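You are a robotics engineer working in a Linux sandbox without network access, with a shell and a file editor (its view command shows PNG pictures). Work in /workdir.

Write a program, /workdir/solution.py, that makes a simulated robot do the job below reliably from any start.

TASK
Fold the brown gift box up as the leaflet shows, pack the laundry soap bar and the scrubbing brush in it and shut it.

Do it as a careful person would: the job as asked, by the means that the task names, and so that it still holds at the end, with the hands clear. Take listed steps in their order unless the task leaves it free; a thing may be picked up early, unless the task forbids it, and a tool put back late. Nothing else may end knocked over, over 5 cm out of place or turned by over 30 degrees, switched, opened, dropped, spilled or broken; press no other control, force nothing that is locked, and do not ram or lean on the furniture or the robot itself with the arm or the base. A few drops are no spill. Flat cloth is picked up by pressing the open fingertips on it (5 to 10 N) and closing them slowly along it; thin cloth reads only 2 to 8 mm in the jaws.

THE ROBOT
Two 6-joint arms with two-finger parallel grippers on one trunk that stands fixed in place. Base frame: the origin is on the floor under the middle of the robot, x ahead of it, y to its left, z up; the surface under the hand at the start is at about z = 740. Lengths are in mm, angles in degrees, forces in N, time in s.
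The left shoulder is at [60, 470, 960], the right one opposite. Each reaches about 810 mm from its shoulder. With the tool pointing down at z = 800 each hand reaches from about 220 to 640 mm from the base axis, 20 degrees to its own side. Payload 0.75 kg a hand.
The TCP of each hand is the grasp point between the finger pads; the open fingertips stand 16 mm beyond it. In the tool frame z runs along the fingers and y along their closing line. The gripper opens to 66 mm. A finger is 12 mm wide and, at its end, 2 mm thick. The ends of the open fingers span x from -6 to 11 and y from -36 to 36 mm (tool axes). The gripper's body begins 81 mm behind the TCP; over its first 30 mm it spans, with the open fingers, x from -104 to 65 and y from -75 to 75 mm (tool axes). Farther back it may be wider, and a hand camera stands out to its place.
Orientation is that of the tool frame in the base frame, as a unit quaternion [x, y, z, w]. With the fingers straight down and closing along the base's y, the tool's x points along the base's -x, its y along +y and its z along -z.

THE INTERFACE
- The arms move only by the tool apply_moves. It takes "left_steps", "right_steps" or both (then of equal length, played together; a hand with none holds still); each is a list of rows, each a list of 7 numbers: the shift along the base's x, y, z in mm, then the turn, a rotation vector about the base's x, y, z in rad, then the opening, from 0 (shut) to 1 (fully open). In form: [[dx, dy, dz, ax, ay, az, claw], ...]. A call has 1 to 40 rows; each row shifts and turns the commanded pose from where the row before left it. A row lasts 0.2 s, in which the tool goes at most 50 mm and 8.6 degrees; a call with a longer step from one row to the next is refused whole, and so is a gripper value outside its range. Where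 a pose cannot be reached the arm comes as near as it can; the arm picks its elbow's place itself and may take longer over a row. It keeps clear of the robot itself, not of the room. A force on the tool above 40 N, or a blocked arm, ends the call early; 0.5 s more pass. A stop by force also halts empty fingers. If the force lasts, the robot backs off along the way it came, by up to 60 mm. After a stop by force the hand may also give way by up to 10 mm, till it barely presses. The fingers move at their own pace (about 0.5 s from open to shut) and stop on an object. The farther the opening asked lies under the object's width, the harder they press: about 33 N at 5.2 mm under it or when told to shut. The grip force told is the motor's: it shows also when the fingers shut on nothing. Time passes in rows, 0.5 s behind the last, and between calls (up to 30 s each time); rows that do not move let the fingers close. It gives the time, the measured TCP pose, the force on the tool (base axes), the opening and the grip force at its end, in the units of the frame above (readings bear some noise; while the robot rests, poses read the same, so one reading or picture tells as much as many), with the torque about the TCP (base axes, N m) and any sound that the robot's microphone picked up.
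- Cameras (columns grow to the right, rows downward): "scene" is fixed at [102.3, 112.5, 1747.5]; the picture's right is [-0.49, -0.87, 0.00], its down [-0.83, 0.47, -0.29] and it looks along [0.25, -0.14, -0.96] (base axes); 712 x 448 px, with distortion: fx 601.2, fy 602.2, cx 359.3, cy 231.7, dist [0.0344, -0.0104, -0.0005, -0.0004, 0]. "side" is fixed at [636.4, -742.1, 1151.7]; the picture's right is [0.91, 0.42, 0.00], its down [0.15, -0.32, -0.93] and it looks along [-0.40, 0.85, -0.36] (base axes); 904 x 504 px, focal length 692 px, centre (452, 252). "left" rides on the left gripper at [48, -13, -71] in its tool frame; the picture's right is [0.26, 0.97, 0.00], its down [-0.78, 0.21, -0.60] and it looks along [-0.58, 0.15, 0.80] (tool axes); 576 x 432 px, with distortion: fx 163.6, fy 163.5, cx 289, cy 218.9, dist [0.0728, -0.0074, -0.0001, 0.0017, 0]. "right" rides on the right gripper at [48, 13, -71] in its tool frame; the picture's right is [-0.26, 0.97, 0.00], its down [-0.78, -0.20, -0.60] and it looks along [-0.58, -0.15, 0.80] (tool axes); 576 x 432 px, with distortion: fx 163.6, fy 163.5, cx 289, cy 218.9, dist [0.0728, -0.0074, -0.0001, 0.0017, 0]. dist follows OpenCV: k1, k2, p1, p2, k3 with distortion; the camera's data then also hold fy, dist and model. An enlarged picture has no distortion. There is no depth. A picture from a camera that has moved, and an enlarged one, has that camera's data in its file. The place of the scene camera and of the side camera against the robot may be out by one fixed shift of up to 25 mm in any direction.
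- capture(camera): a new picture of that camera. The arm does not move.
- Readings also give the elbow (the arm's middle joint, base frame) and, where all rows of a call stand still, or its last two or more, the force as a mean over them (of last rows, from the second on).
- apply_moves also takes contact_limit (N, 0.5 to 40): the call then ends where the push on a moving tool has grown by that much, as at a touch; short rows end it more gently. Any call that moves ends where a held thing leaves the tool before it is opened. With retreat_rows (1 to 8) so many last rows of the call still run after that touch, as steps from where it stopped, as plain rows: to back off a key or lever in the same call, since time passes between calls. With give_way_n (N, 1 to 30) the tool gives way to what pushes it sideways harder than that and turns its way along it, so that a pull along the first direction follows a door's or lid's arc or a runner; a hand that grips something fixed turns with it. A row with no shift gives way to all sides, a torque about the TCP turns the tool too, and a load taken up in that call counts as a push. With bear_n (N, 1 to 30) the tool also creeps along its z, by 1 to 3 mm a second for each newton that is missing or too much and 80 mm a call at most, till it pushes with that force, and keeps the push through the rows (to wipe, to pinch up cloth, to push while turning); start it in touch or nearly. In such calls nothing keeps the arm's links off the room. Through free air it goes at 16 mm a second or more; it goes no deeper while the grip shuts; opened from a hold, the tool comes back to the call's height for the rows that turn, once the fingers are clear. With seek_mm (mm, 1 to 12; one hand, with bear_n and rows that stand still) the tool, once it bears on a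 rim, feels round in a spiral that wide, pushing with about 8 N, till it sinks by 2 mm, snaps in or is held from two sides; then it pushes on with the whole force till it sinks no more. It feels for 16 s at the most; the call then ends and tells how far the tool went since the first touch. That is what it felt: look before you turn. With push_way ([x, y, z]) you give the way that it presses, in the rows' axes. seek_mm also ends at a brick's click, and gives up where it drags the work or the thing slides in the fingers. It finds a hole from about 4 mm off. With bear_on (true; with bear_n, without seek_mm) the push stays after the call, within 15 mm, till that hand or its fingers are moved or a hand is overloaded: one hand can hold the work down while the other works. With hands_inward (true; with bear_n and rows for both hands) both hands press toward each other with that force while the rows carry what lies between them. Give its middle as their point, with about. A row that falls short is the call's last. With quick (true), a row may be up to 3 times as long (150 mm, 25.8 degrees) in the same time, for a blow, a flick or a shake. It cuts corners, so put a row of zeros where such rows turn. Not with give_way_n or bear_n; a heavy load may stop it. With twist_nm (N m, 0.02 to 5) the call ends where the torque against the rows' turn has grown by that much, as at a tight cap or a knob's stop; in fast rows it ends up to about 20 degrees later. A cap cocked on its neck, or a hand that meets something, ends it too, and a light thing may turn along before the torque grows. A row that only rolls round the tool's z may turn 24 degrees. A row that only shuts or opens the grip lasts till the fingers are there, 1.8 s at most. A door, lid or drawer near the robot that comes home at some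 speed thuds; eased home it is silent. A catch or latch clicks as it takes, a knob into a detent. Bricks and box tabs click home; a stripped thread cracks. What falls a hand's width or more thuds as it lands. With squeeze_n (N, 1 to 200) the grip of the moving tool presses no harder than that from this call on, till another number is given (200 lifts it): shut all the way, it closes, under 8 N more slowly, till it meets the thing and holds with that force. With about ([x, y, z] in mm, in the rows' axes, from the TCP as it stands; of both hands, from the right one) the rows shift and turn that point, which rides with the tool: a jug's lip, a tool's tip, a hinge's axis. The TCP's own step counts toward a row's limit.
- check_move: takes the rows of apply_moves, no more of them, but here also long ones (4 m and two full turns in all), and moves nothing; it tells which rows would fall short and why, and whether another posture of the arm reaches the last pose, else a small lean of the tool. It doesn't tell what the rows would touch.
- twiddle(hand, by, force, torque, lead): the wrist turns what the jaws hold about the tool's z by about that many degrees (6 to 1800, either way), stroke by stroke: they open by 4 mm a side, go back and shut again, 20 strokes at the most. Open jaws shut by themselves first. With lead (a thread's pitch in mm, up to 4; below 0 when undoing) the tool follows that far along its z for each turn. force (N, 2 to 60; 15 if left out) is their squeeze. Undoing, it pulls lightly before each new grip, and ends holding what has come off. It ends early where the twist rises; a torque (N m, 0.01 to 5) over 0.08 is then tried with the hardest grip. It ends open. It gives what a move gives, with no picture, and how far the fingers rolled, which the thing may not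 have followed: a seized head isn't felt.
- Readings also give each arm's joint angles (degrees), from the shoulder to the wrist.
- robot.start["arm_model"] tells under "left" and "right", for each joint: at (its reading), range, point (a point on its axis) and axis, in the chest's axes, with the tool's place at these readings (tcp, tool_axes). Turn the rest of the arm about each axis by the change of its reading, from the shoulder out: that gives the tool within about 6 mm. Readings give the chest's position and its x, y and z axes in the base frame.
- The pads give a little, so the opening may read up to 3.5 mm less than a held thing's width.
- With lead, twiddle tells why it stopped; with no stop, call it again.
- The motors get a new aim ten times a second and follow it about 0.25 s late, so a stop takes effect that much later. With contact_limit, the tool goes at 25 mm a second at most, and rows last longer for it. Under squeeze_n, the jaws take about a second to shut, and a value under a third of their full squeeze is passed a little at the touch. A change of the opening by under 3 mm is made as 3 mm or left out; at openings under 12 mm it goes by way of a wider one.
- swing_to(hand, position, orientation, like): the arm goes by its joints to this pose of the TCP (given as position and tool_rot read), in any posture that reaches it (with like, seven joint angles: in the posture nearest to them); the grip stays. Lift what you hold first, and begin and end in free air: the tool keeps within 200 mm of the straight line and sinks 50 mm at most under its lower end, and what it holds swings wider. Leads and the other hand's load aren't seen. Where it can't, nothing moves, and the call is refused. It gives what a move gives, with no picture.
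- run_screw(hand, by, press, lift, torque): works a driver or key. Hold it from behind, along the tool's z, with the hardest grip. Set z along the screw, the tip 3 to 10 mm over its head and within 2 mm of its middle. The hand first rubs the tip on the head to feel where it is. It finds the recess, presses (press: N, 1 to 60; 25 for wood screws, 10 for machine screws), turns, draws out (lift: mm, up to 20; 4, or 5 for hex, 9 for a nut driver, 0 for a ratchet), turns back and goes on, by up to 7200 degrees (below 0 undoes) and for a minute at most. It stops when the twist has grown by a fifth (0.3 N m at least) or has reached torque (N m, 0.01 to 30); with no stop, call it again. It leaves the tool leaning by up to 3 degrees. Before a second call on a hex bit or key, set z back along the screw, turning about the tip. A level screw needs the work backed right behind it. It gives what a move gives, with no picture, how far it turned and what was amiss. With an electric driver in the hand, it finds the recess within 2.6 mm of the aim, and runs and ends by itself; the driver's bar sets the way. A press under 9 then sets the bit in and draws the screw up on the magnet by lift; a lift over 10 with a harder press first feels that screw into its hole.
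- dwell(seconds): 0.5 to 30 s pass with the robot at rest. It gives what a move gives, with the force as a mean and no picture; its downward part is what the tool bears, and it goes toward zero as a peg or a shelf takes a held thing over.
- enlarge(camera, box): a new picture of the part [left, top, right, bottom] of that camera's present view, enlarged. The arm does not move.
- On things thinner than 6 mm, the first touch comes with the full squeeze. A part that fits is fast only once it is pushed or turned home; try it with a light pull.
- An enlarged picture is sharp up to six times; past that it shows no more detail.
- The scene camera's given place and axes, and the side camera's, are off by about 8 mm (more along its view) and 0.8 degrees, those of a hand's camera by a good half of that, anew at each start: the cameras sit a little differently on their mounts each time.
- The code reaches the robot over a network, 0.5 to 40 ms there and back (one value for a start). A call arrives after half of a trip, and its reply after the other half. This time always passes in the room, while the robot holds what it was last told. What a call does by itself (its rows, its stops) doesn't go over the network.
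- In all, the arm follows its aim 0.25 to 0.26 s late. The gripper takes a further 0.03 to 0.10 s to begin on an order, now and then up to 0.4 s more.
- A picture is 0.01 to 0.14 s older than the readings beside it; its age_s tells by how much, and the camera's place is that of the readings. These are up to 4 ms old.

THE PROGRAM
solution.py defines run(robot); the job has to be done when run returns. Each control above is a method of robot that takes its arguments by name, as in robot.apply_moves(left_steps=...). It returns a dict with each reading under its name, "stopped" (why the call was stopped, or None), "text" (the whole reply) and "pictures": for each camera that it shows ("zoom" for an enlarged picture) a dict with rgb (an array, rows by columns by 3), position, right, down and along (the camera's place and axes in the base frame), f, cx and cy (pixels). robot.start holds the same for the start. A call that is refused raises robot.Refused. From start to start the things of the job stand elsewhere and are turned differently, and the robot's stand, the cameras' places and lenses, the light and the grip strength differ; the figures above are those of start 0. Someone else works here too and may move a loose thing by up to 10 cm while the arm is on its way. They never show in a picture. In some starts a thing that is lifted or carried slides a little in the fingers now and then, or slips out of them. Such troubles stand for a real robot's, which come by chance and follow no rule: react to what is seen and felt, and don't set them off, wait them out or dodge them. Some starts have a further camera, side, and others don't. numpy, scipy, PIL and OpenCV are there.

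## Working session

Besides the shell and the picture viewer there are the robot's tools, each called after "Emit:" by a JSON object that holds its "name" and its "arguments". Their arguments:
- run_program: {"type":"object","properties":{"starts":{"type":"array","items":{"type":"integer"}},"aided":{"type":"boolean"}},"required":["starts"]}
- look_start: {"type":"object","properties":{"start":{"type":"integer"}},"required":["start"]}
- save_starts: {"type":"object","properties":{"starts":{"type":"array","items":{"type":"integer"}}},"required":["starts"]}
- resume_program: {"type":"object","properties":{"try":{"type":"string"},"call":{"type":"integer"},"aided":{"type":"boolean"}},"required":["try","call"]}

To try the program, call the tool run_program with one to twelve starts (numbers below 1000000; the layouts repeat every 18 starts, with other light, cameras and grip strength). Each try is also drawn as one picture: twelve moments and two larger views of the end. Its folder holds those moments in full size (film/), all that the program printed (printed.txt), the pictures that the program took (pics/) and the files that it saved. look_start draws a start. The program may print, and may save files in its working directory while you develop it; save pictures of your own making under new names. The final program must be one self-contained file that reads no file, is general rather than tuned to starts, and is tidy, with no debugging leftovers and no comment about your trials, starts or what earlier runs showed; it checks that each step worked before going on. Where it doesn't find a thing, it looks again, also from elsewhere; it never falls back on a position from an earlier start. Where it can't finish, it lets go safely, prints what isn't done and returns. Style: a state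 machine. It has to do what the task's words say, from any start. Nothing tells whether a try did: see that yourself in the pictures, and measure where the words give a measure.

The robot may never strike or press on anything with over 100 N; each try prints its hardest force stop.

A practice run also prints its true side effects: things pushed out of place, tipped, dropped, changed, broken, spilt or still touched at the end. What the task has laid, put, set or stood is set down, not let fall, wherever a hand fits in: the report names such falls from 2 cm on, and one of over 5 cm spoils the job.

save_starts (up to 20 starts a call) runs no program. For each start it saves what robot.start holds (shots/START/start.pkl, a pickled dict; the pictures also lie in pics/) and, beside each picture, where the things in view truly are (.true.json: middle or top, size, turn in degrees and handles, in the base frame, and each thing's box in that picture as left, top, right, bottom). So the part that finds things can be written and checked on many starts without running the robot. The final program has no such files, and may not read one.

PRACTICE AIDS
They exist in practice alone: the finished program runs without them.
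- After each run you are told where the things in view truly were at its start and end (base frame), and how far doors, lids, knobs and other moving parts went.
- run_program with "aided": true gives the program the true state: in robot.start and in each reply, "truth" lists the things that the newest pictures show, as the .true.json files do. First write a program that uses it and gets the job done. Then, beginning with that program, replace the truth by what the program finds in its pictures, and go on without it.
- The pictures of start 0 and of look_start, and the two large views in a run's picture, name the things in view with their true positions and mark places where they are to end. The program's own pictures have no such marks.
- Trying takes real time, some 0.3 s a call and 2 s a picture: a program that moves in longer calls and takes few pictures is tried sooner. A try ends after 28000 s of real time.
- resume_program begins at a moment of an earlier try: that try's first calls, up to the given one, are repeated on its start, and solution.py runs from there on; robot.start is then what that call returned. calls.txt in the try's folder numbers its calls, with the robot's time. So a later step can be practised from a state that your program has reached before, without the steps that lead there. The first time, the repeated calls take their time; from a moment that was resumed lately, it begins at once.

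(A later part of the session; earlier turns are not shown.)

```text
truly, at the end (base frame, mm): brown gift box middle [422.0, -4.0, 741.0], turned -72.0 degrees; laundry soap bar middle [444.0, -28.0, 757.0], turned 20.0 degrees; brown gift box inside top [424.0, -4.0, 743.0], turned -72.0 degrees; scrubbing brush middle [423.0, 38.0, 758.0], turned -164.0 degrees; brown gift box wall top middle [352.0, -27.0, 799.0], turned to 74.9 degrees (shut 90.0, open 0.0); brown gift box right front ear middle [372.0, -86.0, 770.0], turned to 89.6 degrees (shut 90.0, open 0.0); brown gift box left side middle [394.0, 84.0, 770.0], turned to 88.5 degrees (shut 90.0, open 0.0); brown gift box inner wall middle [356.0, -26.0, 772.0], turned to 104.1 degrees (shut 90.0, open 0.0); brown gift box front wall middle [349.0, -28.0, 770.0], turned to 89.7 degrees (shut 90.0, open 0.0); brown gift box left front ear middle [333.0, 33.0, 771.0], turned to 89.6 degrees (shut 90.0, open 0.0); brown gift box right side middle [451.0, -91.0, 770.0], turned to 89.7 degrees (shut 90.0, open 0.0); brown gift box left back ear middle [479.0, 82.0, 771.0], turned to 74.7 degrees (shut 90.0, open 0.0); brown gift box right back ear middle [510.0, -41.0, 770.0], turned to 93.2 degrees (shut 90.0, open 0.0); brown gift box left lid wing middle [563.0, 131.0, 810.0], turned to 95.4 degrees (shut 90.0, open 0.0); brown gift box back wall middle [522.0, 29.0, 743.0], turned to 2.9 degrees (shut 90.0, open 0.0); brown gift box lid middle [600.0, 54.0, 792.0], turned to 38.6 degrees (shut 90.0, open 0.0)
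truly, parts that move: brown gift box back wall turns from 90 (shut) to 0 (open) degrees: -0 at the start, -1.9 to 21.8 on the way, 2.9 at the end; brown gift box lid turns from 90 (shut) to 0 (open) degrees: -0 at the start, -0.4 to 87.7 on the way, 38.6 at the end; brown gift box right back ear turns from 90 (shut) to 0 (open) degrees: 0 at the start, -77.7 to 172 on the way, 93.2 at the end; brown gift box left back ear turns from 90 (shut) to 0 (open) degrees: 0 at the start, -78.5 to 141.8 on the way, 74.7 at the end; brown gift box right side turns from 90 (shut) to 0 (open) degrees: -0 at the start, -0 to 161.1 on the way, 89.7 at the end; brown gift box left side turns from 90 (shut) to 0 (open) degrees: 0 at the start, 0 to 161.2 on the way, 88.5 at the end; brown gift box right lid wing turns from 90 (shut) to 0 (open) degrees: 0 at the start, 0 to 172 on the way, 86.9 at the end; brown gift box left lid wing turns from 90 (shut) to 0 (open) degrees: 0 at the start, 0 to 172 on the way, 95.4 at the end
Not done: shut the lid; see that the lid stays shut. Last trouble: no place on the table suits the next step

start 141: the program ran to its end; ended at 1114 s after 865 calls; force stops 0; side effects: none; picture: runs/085_start141/film.png
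truly, at the start (base frame, mm): brown gift box middle [398.0, 58.0, 741.0], turned 38.0 degrees; laundry soap bar middle [357.0, -330.0, 754.0], turned 12.0 degrees; brown gift box inside top [397.0, 60.0, 743.0], turned 38.0 degrees; scrubbing brush middle [336.0, -225.0, 755.0], turned 8.0 degrees; brown gift box back wall middle [333.0, 141.0, 741.0], turned to -0.0 degrees (shut 90.0, open 0.0); brown gift box left back ear middle [240.0, 65.0, 741.0], turned to 0.0 degrees (shut 90.0, open 0.0); brown gift box left side middle [303.0, -16.0, 741.0], turned to 0.0 degrees (shut 90.0, open 0.0); brown gift box lid middle [271.0, 220.0, 741.0], turned to -0.0 degrees (shut 90.0, open 0.0); brown gift box right back ear middle [429.0, 213.0, 741.0], turned to 0.0 degrees (shut 90.0, open 0.0); brown gift box right side middle [493.0, 133.0, 741.0], turned to -0.0 degrees (shut 90.0, open 0.0); brown gift box left lid wing middle [184.0, 156.0, 741.0], turned to 0.0 degrees (shut 90.0, open 0.0); brown gift box front wall middle [463.0, -24.0, 741.0], turned to -0.0 degrees (shut 90.0, open 0.0); brown gift box right lid wing middle [355.0, 290.0, 741.0], turned to 0.0 degrees (shut 90.0, open 0.0); brown gift box left front ear middle [367.0, -96.0, 741.0], turned to -0.0 degrees (shut 90.0, open 0.0); brown gift box wall top middle [483.0, -50.0, 741.0], turned to -0.0 degrees (shut 90.0, open 0.0); brown gift box right front ear middle [556.0, 52.0, 741.0], turned to -0.0 degrees (shut 90.0, open 0.0)
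truly, at the end (base frame, mm): brown gift box middle [397.0, 85.0, 741.0], turned -23.0 degrees; laundry soap bar middle [432.0, 71.0, 757.0], turned -113.0 degrees; brown gift box inside top [397.0, 86.0, 743.0], turned -23.0 degrees; scrubbing brush middle [364.0, 92.0, 758.0], turned 67.0 degrees; brown gift box wall top middle [368.0, 17.0, 798.0], turned to 92.8 degrees (shut 90.0, open 0.0); brown gift box left lid wing middle [318.0, 122.0, 773.0], turned to 90.3 degrees (shut 90.0, open 0.0); brown gift box left back ear middle [368.0, 176.0, 770.0], turned to 89.5 degrees (shut 90.0, open 0.0); brown gift box front wall middle [367.0, 14.0, 770.0], turned to 89.5 degrees (shut 90.0, open 0.0); brown gift box left side middle [312.0, 120.0, 770.0], turned to 90.5 degrees (shut 90.0, open 0.0); brown gift box left front ear middle [311.0, 41.0, 770.0], turned to 89.6 degrees (shut 90.0, open 0.0); brown gift box inner wall middle [370.0, 20.0, 770.0], turned to 86.4 degrees (shut 90.0, open 0.0); brown gift box lid flap middle [372.0, 24.0, 768.0], turned to 85.1 degrees (shut 90.0, open 0.0); brown gift box right front ear middle [425.0, -7.0, 769.0], turned to 89.6 degrees (shut 90.0, open 0.0); brown gift box lid middle [399.0, 91.0, 795.0], turned to 94.7 degrees (shut 90.0, open 0.0); brown gift box back wall middle [426.0, 156.0, 770.0], turned to 87.9 degrees (shut 90.0, open 0.0); brown gift box right lid wing middle [478.0, 56.0, 773.0], turned to 91.3 degrees (shut 90.0, open 0.0)
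truly, parts that move: brown gift box back wall turns from 90 (shut) to 0 (open) degrees: -0 at the start, -0.7 to 90.5 on the way, 87.9 at the end; brown gift box left back ear turns from 90 (shut) to 0 (open) degrees: 0 at the start, -78.6 to 172 on the way, 89.5 at the end; brown gift box left side turns from 90 (shut) to 0 (open) degrees: 0 at the start, 0 to 161.4 on the way, 90.5 at the end; brown gift box lid turns from 90 (shut) to 0 (open) degrees: -0 at the start, -0.2 to 94.7 on the way, 94.7 at the end; brown gift box right back ear turns from 90 (shut) to 0 (open) degrees: 0 at the start, -77.9 to 172 on the way, 89.4 at the end; brown gift box right side turns from 90 (shut) to 0 (open) degrees: -0 at the start, -0 to 161.3 on the way, 91.2 at the end; brown gift box left lid wing turns from 90 (shut) to 0 (open) degrees: 0 at the start, 0 to 172 on the way, 90.3 at the end; brown gift box front wall turns from 90 (shut) to 0 (open) degrees: -0 at the start, -0.1 to 90.5 on the way, 89.5 at the end
The box is folded, packed and shut.
```

```bash
cd /workdir; sed -n 1,80p src/m8_states.py
```

```text
# ---------------------------------------------------------------- the state machine

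class State(enum.Enum):
    LOOK = "find the box, the soap bar and the brush"
    CLEAR = "make room for the work"
    SIDES = "raise the sides"
    EARS = "turn the ears in"
    FRONT = "roll the front wall over the ears and lock its tabs"
    LID_EDGES = "fold the lid's wings and flap"
    BACK = "raise the back wall"
    PACK = "pack the soap bar and the brush"
    SHUT = "shut the lid"
    CHECK = "see that the lid stays shut"
    DONE = "end"
    RECOVER = "draw the hands back and look again"
    GIVE_UP = "let go and tell what is not done"


AGENDA = list(State)[:list(State).index(State.DONE) + 1]
STAGE_OF = dict(zip(AGENDA[2:], STAGES))


class Machine:
    """Goes through the agenda. Each turn does one step and looks at its outcome; a trouble leads by way of RECOVER."""
    MOST_TURNS = 30
    MOST_TROUBLES = 10

    def __init__(self, job):
        self.job, self.state, self.task = job, State.LOOK, State.LOOK
        self.turns, self.troubles = collections.Counter(), collections.Counter()
        self.last_trouble = None

    def onward(self):
        return AGENDA[AGENDA.index(self.state) + 1]

    def look(self):
        if not self.job.world:
            self.job.first_look()
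        views = self.job.survey(wide=True)
        self.job.see_room(views)
        self.job.see_things(views, SIZES)
        self.job.look_for_missing()
        return self.onward()

    def clear(self):
        return self.state if self.troubles[self.state] < 4 and self.job.clear_away(250) else self.onward()

    def work(self):
        return self.onward() if self.job.advance(STAGE_OF[self.state]) else self.state

    def check(self):
        self.job.rig.wait(5)
        self.job.survey()
        return State.SHUT if lid_steps(self.job.world.angles) else self.onward()

    def recover(self):
        self.job.withdraw()
        self.job.survey()
        self.job.look_for_missing()
        return self.task

    def turn(self):
        """Handles the present state, and returns the next."""
        handlers = {State.LOOK: self.look, State.CLEAR: self.clear, State.CHECK: self.check, State.RECOVER: self.recover}
        if self.state is not State.RECOVER:
            self.task = self.state
        self.turns[self.task] += 1
        if self.turns[self.task] > self.MOST_TURNS or self.troubles[self.task] > self.MOST_TROUBLES:
            return State.GIVE_UP
        try:
            return handlers.get(self.state, self.work)()
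        except (Trouble, ValueError, LookupError) as trouble:
            self.note_trouble(trouble)
            return State.RECOVER if self.job.world else State.LOOK

    def note_trouble(self, trouble):
        self.troubles[self.task] += 1
        self.last_trouble = trouble
```

```bash
cd /workdir; for s in 140 153; do echo == $s; cat runs/085_start$s/printed.txt; wc -l runs/085_start$s/calls.txt; head -5 runs/085_start$s/calls.txt | cut -c1-250; grep -n -i -E "click|thud|stop" runs/085_start$s/calls.txt | cut -c1-200 | head -20; done
```

```text
== 140
Not done: shut the lid; see that the lid stays shut. Last trouble: no place on the table suits the next step
865 runs/085_start140/calls.txt
1 5.4 s apply_moves
2 5.4 s capture
3 5.5 s capture
4 5.5 s capture
5 10.6 s apply_moves
== 153
Not done: shut the lid; see that the lid stays shut. Last trouble: no place on the table suits the next step
980 runs/085_start153/calls.txt
1 5.4 s apply_moves
2 5.4 s capture
3 5.4 s capture
4 5.5 s capture
5 11.1 s apply_moves
```

View /workdir/runs/085_start140/film.png

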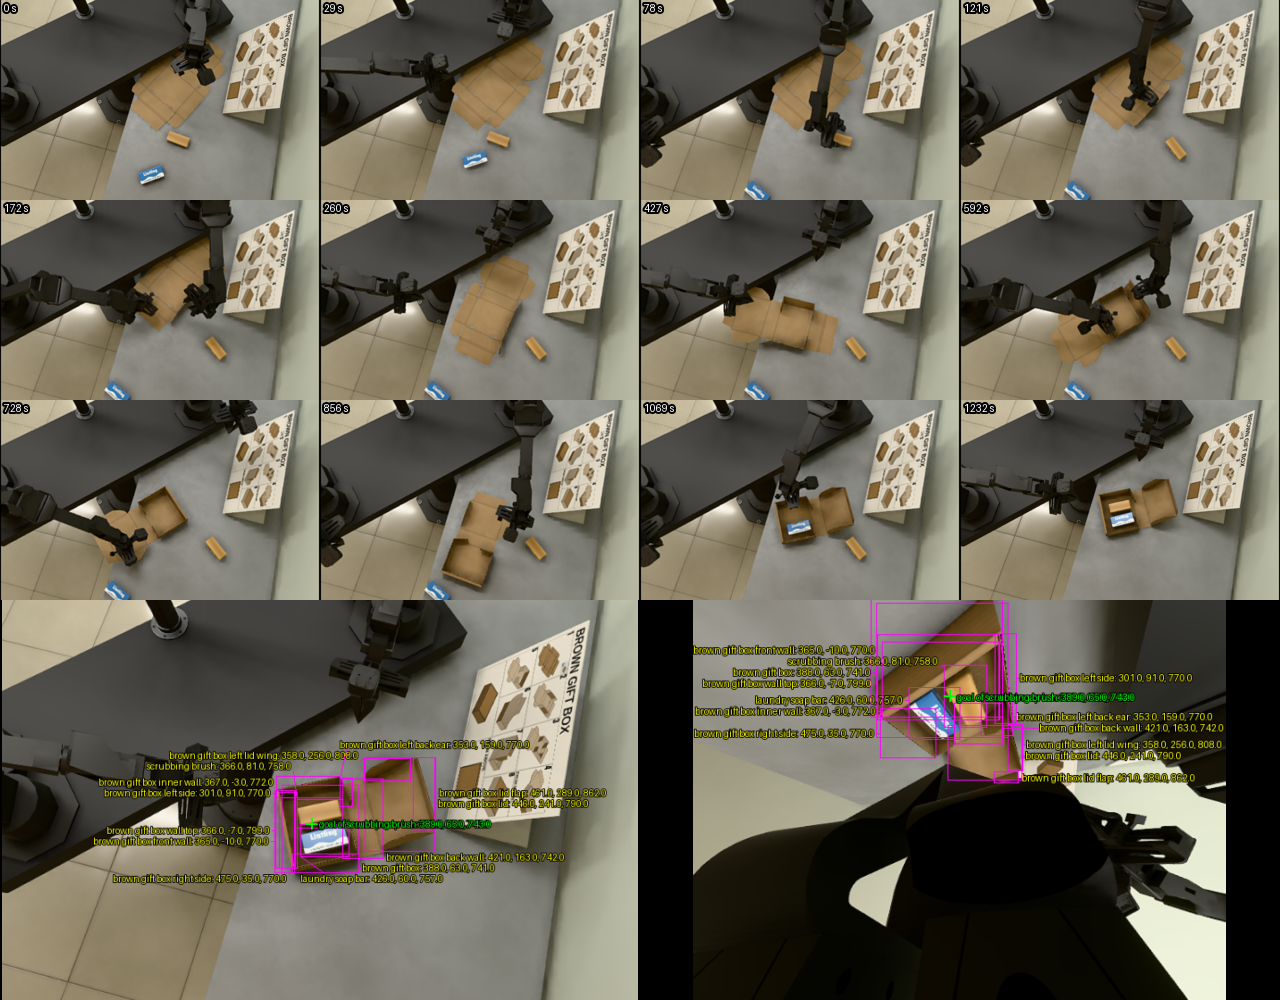

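View /workdir/runs/085_start153/film.png

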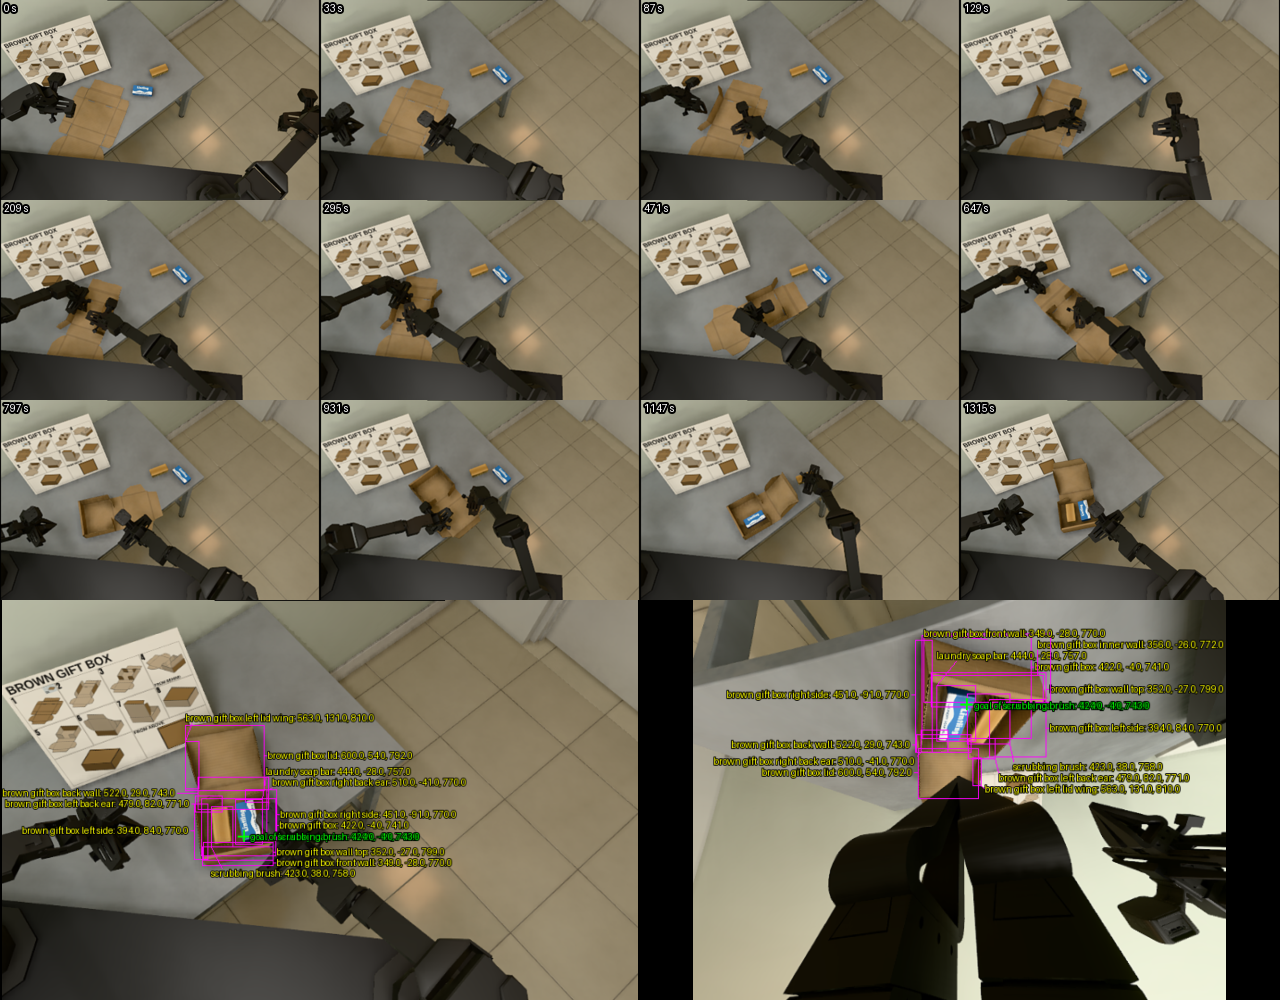

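```bash
cd /workdir && cat src/m7_job.py
```

```text
# ---------------------------------------------------------------- what is still to be folded

def across_from(side):
    return grid(-PANELS[side].out[0] * np.array([20, 45, 70]), (-100, -50, 0, 50, 100))


def ears_of(side):
    return [ear for ear in EARS if PANELS[ear].parent == side]


def short_of(angles, name, goal, kind):
    """Whether a crease needs a step of this kind. The goal is eased once the step has been repeated."""
    return angles[name] < goal - 2.5 * max(0, angles.get((kind, name), 0) - 1)


def side_steps(angles):
    steps = []
    for name in SIDES:
        if angles[name] < 5:
            steps.append(Nick(name, angles, (-40, 0, 40)))
        elif short_of(angles, name, 86, Fold) and max(angles[ear] for ear in ears_of(name)) < 30:
            steps.append(Fold(name, angles, (-50, 0, 50), across_from(name)))
    return steps


def ear_steps(angles):
    steps = []
    for side in SIDES:
        ears = [TuckEar(ear, angles) for ear in ears_of(side) if short_of(angles, ear, 80, TuckEar)]
        steps += ears or [StandSide(side, angles, across_from(side))] * short_of(angles, side, 83, StandSide)
    return steps


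def front_steps(angles):
    if angles["tabs"]:
        return [] if angles.get("seated") else [SeatTabs(angles)]
    if angles["front wall"] > 30:
        leaning = [side for side in SIDES if short_of(angles, side, 83, StandSide)]
        return [StandSide(side, angles, across_from(side)) for side in leaning] or [RollOver(angles)]
    if edge_of("inner wall", angles)[2] > 6:
        return [RaiseFront(angles)]
    return [Nick("inner wall", angles, (-15, 0, 15))]


def lid_edge_steps(angles):
    steps, angles = [], {**angles, "back wall": 0.0, "lid": 0.0}
    for name in (*WINGS, "lid flap"):
        out = PANELS[name].out
        offsets = np.array([210.0, 222.0, 235.0]) * out[0] if name in WINGS else (-40, 0, 40)
        if angles[name] < 5:
            steps.append(Nick(name, angles, offsets))
        elif name in WINGS and short_of(angles, name, 88, Fold):
            spots = grid(-out[0] * np.array([0, 25, 50, 72]), (185, 215, 245))
            steps.append(Fold(name, angles, offsets, spots, top=175.0, press=22.0))
        elif short_of(angles, name, 42, Fold):
            steps.append(Fold(name, angles, offsets, grid((-60, -30, 0, 30, 60), (192, 207, 222)), top=104.0, press=0.0))
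    return steps


def back_steps(angles):
    slope = angles["back wall"] + angles["lid"]
    return [RaiseBack(angles)] if short_of({**angles, "back wall": slope}, "back wall", 17, RaiseBack) else []


def pack_steps(angles):
    return [Pack(name, angles) for name in SIZES if not angles[name]]


def lid_steps(angles):
    if angles["back wall"] + angles["lid"] > 170:
        return []
    return [RaiseBack(angles, [wing]) for wing in WINGS if angles.get(f"{wing} splayed")] or back_steps(angles) or [ShutLid(angles)]


STAGES = [side_steps, ear_steps, front_steps, lid_edge_steps, back_steps, pack_steps, lid_steps]


def steps_ahead(stage, angles):
    """The steps that will be needed in this stage and the next ones, each with its weight in choosing a place."""
    ahead, stages = [], STAGES[STAGES.index(stage):]
    for weight, wanted in zip((1.0, 0.3, 0.3) if stage is back_steps else (1.0, 0.3), stages):
        while steps := wanted(angles):
            ahead += [(step, weight) for step in steps]
            for step in steps:
                angles = {**angles, **step.result}
    return ahead


def lookout(hand, target, distance):
    """A pose in which the hand's camera has a point on the table well in view, from the side of its own shoulder.

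    The hand leans as much as it can without the wrist coming straight.
    """
    heading = (target - SHOULDER[hand]) * (1, 1, 0)
    most = np.degrees(np.arcsin(np.clip((np.linalg.norm(heading) - 215) / (distance + WRIST_TO_TCP), 0.1, 0.72)))
    for lean in np.arange(most, 0, -1.5):
        ahead = unit(heading) * sind(lean) - Z * cosd(lean)
        tcp = target - ahead * distance
        tcp -= unit(heading) * max(0, np.linalg.norm((tcp - ahead * WRIST_TO_TCP - SHOULDER[hand])[:2]) - 500)
        pose = Pose(tcp, tool_axes(ahead, np.cross(Z, heading)), 0.0)
        if posture(hand, pose)[4] > 21:
            break
    return pose


def alike(one, other, shift, degrees):
    """Whether two places of a loose thing differ by less than this. Its ends are not told apart."""
    return np.linalg.norm(one.origin - other.origin) < shift and abs(one.rot[:, 0] @ other.rot[:, 0]) > cosd(degrees)


class Job:
    def __init__(self, robot):
        self.rig, self.sight = Rig(robot), Sight()
        self.world = self.scene = self.load = None
        self.doubtful, self.failed_looks, self.seemed_gone = [], 0, {}
        self.done = {"tabs": 0, **dict.fromkeys(SIZES, 0)}

    def view(self, source, picture=None, hidden=()):
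        """A picture with the robot left out of it, and so are what it carries and the loose things named."""
        rig = self.rig
        view = View(source, picture or rig.picture(source), rig.reading(source) if source in HANDS else None)
        view.camera = self.sight.camera(view)
        balls = [arm_balls(hand, *vars(rig.pose(hand)).values()) for hand in HANDS]
        things = {name: self.world.things[name] for name in hidden}
        if self.load:
            things[self.load.name] = self.load.frame(rig)
        blocks = [(frame, block(name).min(0) - 6, block(name).max(0) + 6) for name, frame in things.items()]
        view.mask(np.vstack(balls), np.tile(ARM_RADII, 2), [(Frame(np.eye(3), np.zeros(3)), *map(np.array, PLATFORM)), *blocks])
        return view

    def close_up(self):
        """An enlarged view of the box from the scene camera."""
        size = np.array(self.scene.maps.shape[1::-1])
        pixels = self.scene.project(self.world.box(np.vstack(slabs(self.world.angles))))
        half = max(np.ptp(pixels, axis=0) / size * 0.5 + 0.07)
        if half > 0.42:
            return self.view("scene")
        middle = np.clip((pixels.min(0) + pixels.max(0)) / 2, half * size, (1 - half) * size)
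        return self.view("scene", self.rig.enlarged("scene", [*(middle - half * size), *(middle + half * size)]))

    def adopt(self):
        """Takes over what the sight has made of the last views."""
        self.done["tabs"] = int("click" in self.rig.heard)
        for name in ROLL if self.done["tabs"] else ():
            self.sight.assume_angle(name, 90.0, 0.5)
        self.world = replace(self.world, box=self.sight.box, angles={**self.sight.angles, **self.done})
        for hand in HANDS:
            self.rig.recalibrate(self.sight.calibration(hand))

    def grounds(self, views):
        """The views laid onto the table, less the box and, where they are known, the leaflet and the floor."""
        world = self.world
        grounds = [Ground(view, [frame(block(name)) for name, frame in world.things.items()]) for view in views]
        for ground in grounds:
            ground.leave_out([world.box(corners) for corners in slabs(world.angles)])
            if world.edge:
                ground.leave_out([world.leaflet(LEAFLET)], 16)
                ground.known &= (ground.cells - world.edge.origin[:2]) @ world.edge.rot[:2, 0] > 0
        return grounds

    def see_room(self, views):
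        """Finds the table's edge and the leaflet."""
        world, near = self.world, self.world.box.flat()
        world.edge = None
        grounds = self.grounds(views)
        world.edge, world.ends = find_table(grounds)
        world.leaflet = find_leaflet(grounds, world.edge, near)[1]

    def unpacked(self):
        return [name for name in SIZES if not self.done[name]]

    def missing(self):
        return [name for name in self.unpacked() if name not in self.world.things]

    def see_things(self, views, names):
        """Looks for these loose things."""
        grounds, things = self.grounds(views) if names else [], self.world.things
        for ground in grounds:
            steep = np.linalg.norm(ground.cells - ground.eye[:2], axis=-1) < 1.8 * (ground.eye[2] - TABLE_Z)
            ground.known &= steep & (ground.cells[..., 0] > PLATFORM[1][0] + 15)
        for name in sorted(self.unpacked(), key=lambda name: name in names):
            fit, frame = find_thing(name, grounds, self.world.box.flat(), 700) if name in names else (0, None)
            if fit > 0.36:
                things[name] = frame
            for ground in grounds if name in things else ():
                ground.leave_out([things[name](block(name))], 4)

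    def first_look(self):
        views = [self.view(source, self.rig.robot.start["pictures"][source]) for source in ("scene", *HANDS)]
        for view in views[1:]:
            self.sight.see_fingers(view)
        self.sight.search_box(views, np.array([400.0, 0.0, 0.0]), 450, 180)
        self.sight.refine(views, rounds=9)
        self.scene, self.world = views[0], World(self.sight.box, None, None, {}, self.sight.angles)
        self.adopt()
        self.see_room(views)
        self.see_things(views, SIZES)

    def look_round(self, target, distance):
        """Draws both hands back to where their cameras see a point. After a failure they look from elsewhere."""
        aside = 70 * turn(Z, 130 * self.failed_looks)[:, 0] * bool(self.failed_looks)
        travel(self.rig, self.world, {hand: lookout(hand, target + aside, distance + 50 * (self.failed_looks % 2)) for hand in HANDS})
        return [*map(self.view, HANDS)]

    def survey(self, wide=False):
        """Looks at the box with the hands' cameras and the scene camera, and returns the views."""
        world, wide = self.world, wide or self.failed_looks > 0
        doubtful = [name for name in self.doubtful if not (name in ROLL and self.done["tabs"])]
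        corners = [corners for name, corners in zip(PANELS, slabs(world.angles)) if name in doubtful or not doubtful]
        views = self.look_round(world.box(np.vstack(corners).mean(0) * (0.7, 0.7, 0)), 420 if wide else 300)
        views.insert(0, self.view("scene") if wide else self.close_up())
        self.failed_looks += 1
        self.sight.track(views, doubtful)
        self.doubtful, self.failed_looks = [], 0
        self.adopt()
        self.see_things(views, self.missing())
        return views

    def look_for_missing(self):
        """Looks over one part of the table after another until no loose thing is missing."""
        for target in ((420, -280), (420, 280), (600, -100), (300, 0)):
            if self.missing():
                self.see_things([*self.look_round(np.array([*target, TABLE_Z]), 400), self.view("scene")], self.missing())

    def glance(self, hand, slid=1.0):
        """Makes sure from close by that the box is where it was, and learns how the hand stands to it."""
        sight, views = self.sight, [self.view(hand, hidden=self.world.things)]
        sight.loosen(slid)
        if not any(sight.try_refine(views, doubt=doubt) for doubt in (2.5, 6.5)):
            if not sight.try_refine([self.close_up(), self.view(OTHER[hand])], least=0.5):
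                raise Trouble("the box is not where it was")
            any(sight.try_refine(views, doubt=doubt, least=least) for doubt, least in ((14, 0.5), (2.5, 0.2)))
        self.adopt()
        return self.world.box

    def expect(self, angles, doubt=6.0):
        for name, angle in angles.items():
            if name in CREASES:
                self.sight.assume_angle(name, angle, doubt)
            else:
                self.done[name] = angle
        self.adopt()

    def expect_box(self, place, doubt):
        self.sight.assume(Sight.PART["box"], place, (doubt / 2, doubt / 2, doubt / 5))

    def shift_box(self, by):
        self.sight.state[:2] += by[:2]
        self.adopt()

    def doubt_crease(self, name):
        """Has the next survey measure a crease anew."""
        self.sight.assume_angle(name, self.world.angles[name], 6.0)
        self.doubtful.append(name)

    def spot(self, name, hand):
        """Looks at a loose thing from above it, and makes sure that it is still where it was."""
        things, grounds = self.world.things, self.grounds([self.view(hand)])
        before = things.pop(name)
        grounds[0].leave_out([frame(block(other)) for other, frame in things.items()], 4)
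        fit, frame = find_thing(name, grounds, before.flat(), 130)
        if fit < 0.3:
            raise Trouble(f"the {name} is no longer there")
        things[name] = frame if frame.rot[:, 0] @ before.rot[:, 0] > 0 else frame @ Frame(turn(Z, 180), np.zeros(3))
        if not alike(frame, before, 20, 15):
            raise Trouble(f"the {name} has been moved")

    def make_sure_of(self, name, hand):
        """A last look before the fingers come down round a loose thing, unless such a look has been wrong about this place."""
        frame = self.world.things[name]
        if name in self.seemed_gone and alike(frame, self.seemed_gone[name], 9, 7):
            return
        ground, = self.grounds([self.view(hand)])
        cells = ground.known & (ground.cover([frame(block(name) * (0.75, 0.75, 1))], ground.SHAPE, ground.CORNER) > 0)
        self.note(f"sure {likeness_of(name, ground)[cells].sum() / (cells.sum() + 1):.2f} of {cells.sum()}")
        if likeness_of(name, ground)[cells].sum() < LEAST_LIKENESS[name] * cells.sum():
            self.seemed_gone[name] = self.world.things.pop(name)
            raise Trouble(f"the {name} has been moved")

    def parked(self, hand):
        return Pose(*arm_forward(hand, PARKED[hand])[:2], 0.0)

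    def carry_out(self, step, plan):
        goals = step.approach(plan, self.world)
        travel(self.rig, self.world, {OTHER[plan.hand]: self.parked(OTHER[plan.hand]), **goals})
        self.rig.settle(*goals, within=3, tries=1)
        step.look(self, plan)
        self.doubtful = [name for name in step.result if name in CREASES]
        self.world.failed += tuple(goals.items())
        step.perform(self, plan)
        self.expect({**step.result, (type(step), step.name): self.done.get((type(step), step.name), 0) + 1})
        self.survey()
        if step.worked(self.world.angles):
            self.world.failed = ()

    def withdraw(self):
        """Takes the load off the hands, and draws them back and up from whatever they touch. One that pins the box goes last."""
        rig = self.rig
        if self.load and self.load.is_held(rig):
            self.load.put_back(self)
        self.load = None
        for hand in sorted(HANDS, key=lambda hand: -rig.effort(hand)[2]):
            here = rig.pose(hand)
            if here.tcp[2] < TABLE_Z + 170:
                loose = here.opened(min(JAW, here.width + 14))
                back = loose.shifted(Z * 12 - here.rot[:, 2] * 30)
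                rig.go(hand, loose, squeeze_n=200)
                rig.go(hand, drawn_in(hand, back), drawn_in(hand, back.shifted(Z * 70)), step=15)

    def move_box(self, goal):
        for _ in range(3):
            if move := plan_move(self.world, goal):
                self.carry_out(*move)
            off = self.world.box.flat() - goal
            if not move or np.hypot(*off[:2]) < 14 and abs(wrap(off[2])) < 5:
                return

    def clear_away(self, within):
        """Takes away one of the loose things that lie this near to the work. False if there is none that can be."""
        near = [name for name, frame in self.world.things.items() if from_work(frame.origin) < within]
        for name in sorted(near, key=lambda name: not within_grasp(name, self.world)):
            if not within_grasp(name, self.world) and (move := plan_fetch(name, self.world)):
                self.carry_out(*move)
            if move := plan_park(name, self.world):
                self.carry_out(*move)
                return True
        return False

    def make_way(self, stage, steps):
        """Moves the box to where one of the steps can be done, or else a loose thing that is in the way."""
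        later = steps_ahead(stage, self.world.angles)
        place = choose_place(self.world, steps, later, EASY)
        if place is None and stage is not pack_steps and self.clear_away(360):
            return
        if place is None and (place := choose_place(self.world, steps, later, self.world.bearable - 0.2)) is None:
            self.world.failed, self.world.bearable = (), min(self.world.bearable + 0.7, 1.8 * BEARABLE)
            raise Trouble("no place on the table suits the next step")
        self.move_box(place)

    def advance(self, stage):
        """Does one step of a stage, or something that makes one possible. True once the stage is complete."""
        steps = stage(self.world.angles)
        plans = [(plan, step) for step in steps if (plan := best_plan(step, self.world)) and plan.cost < self.world.bearable]
        loose = [step.name for step in steps if isinstance(step, Pack)]
        if plans:
            plan, step = min(plans, key=lambda pair: pair[0].cost)
            self.carry_out(step, plan)
        elif loose and self.missing():
            raise Trouble(f"the {self.missing()[0]} is not to be seen")
        elif loose and not any(within_grasp(name, self.world) for name in loose):
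            if not (move := plan_fetch(loose[0], self.world)):
                del self.world.things[loose[0]]
                raise Trouble(f"the {loose[0]} is out of reach")
            self.carry_out(*move)
        elif steps:
            self.make_way(stage, steps)
        else:
            self.world.bearable = BEARABLE
        return not steps
```

```bash
cd /workdir && grep -n "^class \|^def " src/m5_skills.py && sed -n '/^class TuckEar/,/^class SeatTabs/p' src/m5_skills.py && sed -n '/^class RaiseBack/,/^class ShutLid/p' src/m5_skills.py
```

```text
10:class Hinge:
35:def hinge_of(name):
39:def edge_of(name, angles):
45:def grid(xs, ys):
49:class Step:
89:class Grip:
98:class Nick(Step):
183:class Fold(Step):
247:class StandSide(Fold):
256:class RaiseFront(Fold):
272:def ear_frame(name, angle, side_angle):
276:class TuckEar(Step):
355:def ridge_ways(offsets):
365:def rock(job, hand):
374:class SeatTabs(Step):
397:class RollOver(Step):
527:class RaiseBack(Step):
587:def slant(rot, toward):
593:def corner_at(point, rot, toward):
600:class ShutLid(Step):
771:def lying(spots, angles):
class TuckEar(Step):
    """Sweeps an ear round until it nearly lies against its side, so that it stays turned in.

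    A push on the ear's top edge tips the side over, so the finger leans such that its tip pushes, low down.
    """
    RADIUS = 45.0
    HEIGHT = 18.0
    TOP = 55.8
    LAST = 172.0

    def __init__(self, name, angles):
        side = PANELS[name].parent
        self.name, self.touched, self.result = name, [name, side], {name: 88.0, side: 72.0}
        self.up, self.away, self.side_angle = PANELS[side].out, PANELS[name].out, angles[side]
        self.start, ways = angles[name] - 17, []
        normals = np.array([ear_frame(name, a, 88.0).rot[:, 2] for a in (5, 55)])
        inside = ear_frame(name, min(0, angles[name]), self.side_angle).inverse()
        for (lean, rot), finger in itertools.product(tool_turns((10, 19, 28), 30, 20), (1, -1)):
            low = (FINGER_EDGES * (1, finger, 1) @ rot.T @ normals.T).max() < 0.04 or self.start > 30
            for tilt in (0, 20, 36) if low and finger * rot[:, 1] @ normals[0] < -0.6 else ():
                grip = Grip(finger, 0.0, rot, tilt)
                first, *rest = (self.on_arc(grip, a) for a in (self.start, 45, 90, 130, self.LAST))
                if min(inside(first.tip(-finger) - rot[:, 2] * above)[2] for above in (0, 38)) > 12:
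                    cost = (lean / 26) ** 2 + tilt / 90 + (70 - self.yielded(grip)) / 20
                    ways.append(Way(cost, [first.shifted(Z * 75), first, *rest], grip))
        self.work = Choice(ways, [(key, {**angles, side: 80}) for key in range(1, 6)], self.touched)
        spots = lying(grid(-self.up[0] * np.array([0, 25, 50]), (-105, -50, -25, 0, 25, 50, 105)), angles)
        self.anchors = Choice(anchor_ways(spots), [(1, angles), (1, {**angles, name: 90})])

    def tool_at(self, grip, angle):
        """The hand leans outward at first, and may tilt inward as the ear comes round."""
        return turn(np.cross(self.up, Z), np.interp(angle, (60, 150), (0, grip.lean))) @ grip.rot

    def yielded(self, grip):
        """The angle to which the side gives way in the end, until only the fingertip bears on the ear."""
        edges = FINGER_EDGES * (1, grip.finger, 1) @ self.tool_at(grip, self.LAST).T
        return float(np.clip(np.round(np.degrees(np.arctan2(edges[:, 2], edges @ self.up)).min() - 2), 48, 68))

    def frame(self, grip, angle):
        side_angle = np.interp(angle, (0, 70, 110, 150), (self.side_angle, 89, 84, self.yielded(grip)))
        return ear_frame(self.name, angle, side_angle)

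    def on_arc(self, grip, angle):
        """The pose in which the finger just touches the ear at this angle."""
        frame, tool, height = self.frame(grip, angle), self.tool_at(grip, angle), self.HEIGHT
        rot = (frame.rot.T @ tool) * (1, grip.finger, 1)
        tips, edges = FINGER_CORNERS @ rot.T, FINGER_EDGES @ rot.T
        tops = tips + edges * ((self.TOP - height - tips @ self.up) / (edges @ self.up))[:, None]
        tip = self.up * (91.5 + height) + self.away * (73.2 + self.RADIUS) - Z * max(tips[:, 2].max(), tops[:, 2].max())
        return tip_at(frame(tip), tool, np.interp(angle, (0, 60, 115, 150), (JAW, 40, 36, 14)), grip.finger)

    def anchor_cost(self, way, spots):
        return (np.linalg.norm(spots - self.up * 91.5 - self.away * 73.2, axis=1) / 220) ** 2 + (abs(spots[:, 1]) > 76)

    def sweep(self, job, plan):
        """The stops of the finger. They end early where the ear goes no further."""
        box, grip = job.world.box, plan.way.style
        for self.reached in (*np.linspace(self.start, 142, int((142 - self.start) / 28) + 2)[1:], 158, self.LAST):
            pose = self.on_arc(grip, self.reached).seen_from(box)
            yield {plan.hand: (pose, box.rot @ self.frame(grip, self.reached).rot[:, 2] * 3)}
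            if job.rig.lag(plan.hand, pose) > 17:
                return

    def perform(self, job, plan):
        rig, hand, grip = job.rig, plan.hand, plan.way.style
        box = self.pin(job, plan, np.zeros(3))
        rig.go(hand, plan.way.keys[1].seen_from(box), step=25)
        rig.settle(hand, within=3, tries=1)
        rig.follow(self.sweep(job, plan), most=4, note=job.note)
        back = [self.on_arc(grip, a).seen_from(box) for a in np.minimum((140, 115, 95), self.reached - np.array([25, 40, 55]))]
        rig.go(hand, *back, back[-1].shifted(Z * 65), step=20)
        self.unpin(job, plan)


RIDGE = np.array([0.0, -71.0, 61.0])
FRONT = [*ROLL, *EARS[:2]]
BEHIND = grid((-55, -25, 0, 25, 55), (20, 45, 100, 120))


def ridge_ways(offsets):
    """Shut fingers that press on the top of the front wall, with their breadth across it and best on its inner edge."""
    ways = []
    for way in anchor_ways([RIDGE + X * x for x in offsets], (0, 14, 27), 15, 30):
        _, across, rise = way.keys[1].rot[:, 0]
        if abs(across) > 0.55 and abs(way.keys[1].rot[1, 2]) < sind(24):
            ways.append(replace(way, cost=way.cost + 4 * max(0, rise / across)))
    return ways


def rock(job, hand):
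    """Rocks a hand that presses on the front wall, so that the tabs do not stick in their slots."""
    spot = job.rig.pose(hand).tip()
    for push in (-5, 10, -10, 10, -5):
        job.rig.push(hand, job.world.box.rot @ Y * push)
        job.rig.check_footing(hand, spot)
    job.note("rocked")


class SeatTabs(Step):
class RaiseBack(Step):
    """Takes a standing wing between the fingers, draws the lid and the back wall up by it, and leaves it leaning inward."""
    name = "back wall"
    touched = WINGS
    TOP, INWARD = 86.0, 10.0

    def __init__(self, angles, wings=WINGS):
        self.angles, self.start, ways = angles, np.clip(angles["back wall"], 0, self.TOP - 8), []
        self.release = max(46.0, self.start)
        self.result = {"back wall": max(27.0, self.start), "lid": angles["lid"], **{f"{wing} splayed": 0 for wing in wings}}
        turns, sides = np.linspace(self.start, self.TOP, 4), [PANELS[wing].out[0] for wing in wings]
        for side, finger, inward, first, last in itertools.product(sides, (1, -1), (-6, 2, 10), (-30, -10, 10, 30), (30, 36, 42)):
            grip = Grip(finger, side, turn(Y, -side * inward) @ tool_axes(-Z, X * finger), first, last)
            keys = [self.at(grip, a, 34) for a in turns]
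            cost = ((inward - 4) / 14) ** 2 + (first + 30) / 120 + (42 - last) / 30
            ways.append(Way(cost, [keys[0].shifted(turn(X, self.start / 2) @ Z * 65), *keys, self.clear(grip)], grip))
        stages = [self.stage(a) for a in turns]
        self.work = Choice(ways, enumerate(stages, 1), self.touched)
        packed = any(angles[name] for name in SIZES)
        spots = [RIDGE + X * x for x in (-55, -25, 0, 25, 55)] if packed else grid((-55, -30, 0, 30, 55), (-38, -12, 14))
        holds = anchor_ways(spots, (0, 12, 22, 32), rolls=30)
        self.anchors = Choice(holds, [(0, self.stage(self.release)), (1, stages[-1])], FRONT if packed else ())

    def stage(self, angle):
        """The lid's crease gives a little, so that the hand never pulls the boards straight."""
        return {**self.angles, "back wall": angle, "lid": self.angles["lid"] + 6 * (angle - self.start) / (self.TOP - self.start)}

    def at(self, grip, angle, width, inward=0.0):
        """The hand leans less than the wing turns; the wing pivots between the fingertips."""
        wing = panel_frames(self.stage(angle))[WINGS[int(grip.offset > 0)]]
        rot = turn(X, np.interp(angle, (0, self.TOP), (grip.lean, grip.top))) @ grip.rot
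        return tip_at(wing((grip.offset * 120, 190, BOARD / 2 + 2)) - X * grip.offset * inward, rot, width)

    def clear(self, grip):
        return self.at(grip, self.release, 30, self.INWARD).shifted((0, -25, 40))

    def anchor_cost(self, way, spots):
        return np.minimum((14 - spots[:, 1]) / 80, 0.65)

    def perform(self, job, plan):
        rig, hand, grip = job.rig, plan.hand, plan.way.style
        box = self.pin(job, plan, np.zeros(3))
        rig.go(hand, self.at(grip, self.start, 34).seen_from(box), step=25)
        rig.settle(hand, within=2, tries=1)
        rig.go(hand, *[rig.aim[hand].opened(0)] * 4)
        job.note(f"gripped {rig.pose(hand).width:.1f}")
        rig.go(hand, *(self.at(grip, a, 0).seen_from(box) for a in np.linspace(self.start, self.TOP, 10)[1:]), step=20)
        job.note(f"raised {rig.pose(hand).width:.1f}")
        lowering = np.linspace((self.TOP, 0), (self.release, self.INWARD), 5)[1:]
        rig.go(hand, *(self.at(grip, a, 0, inward).seen_from(box) for a, inward in lowering), step=20)
        job.note(f"lowered {rig.pose(hand).width:.1f}")
        here = rig.aim[hand].opened(30)
        rig.go(hand, here, here, self.clear(grip).seen_from(box), step=20)
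        self.unpin(job, plan)


SHUT_CORNERS = np.vstack([FINGER_CORNERS, FINGER_CORNERS * (1, -1, 1)])
SHUT_EDGES = np.vstack([FINGER_EDGES, FINGER_EDGES * (1, -1, 1)])


def slant(rot, toward):
    """By how much the flank of the shut fingers that faces `toward` leans back from the upright."""
    edges = SHUT_EDGES @ rot.T
    return np.degrees(np.arctan2(-edges @ toward, edges[:, 2])).min()


def corner_at(point, rot, toward):
    """The pose in which that corner of the shut fingertips which lies farthest `toward` is at a point."""
    corners = SHUT_CORNERS @ rot.T
    reach = corners @ toward
    return tip_at(point - corners[reach > reach.max() - 0.7].mean(0), rot)


class ShutLid(Step):
```

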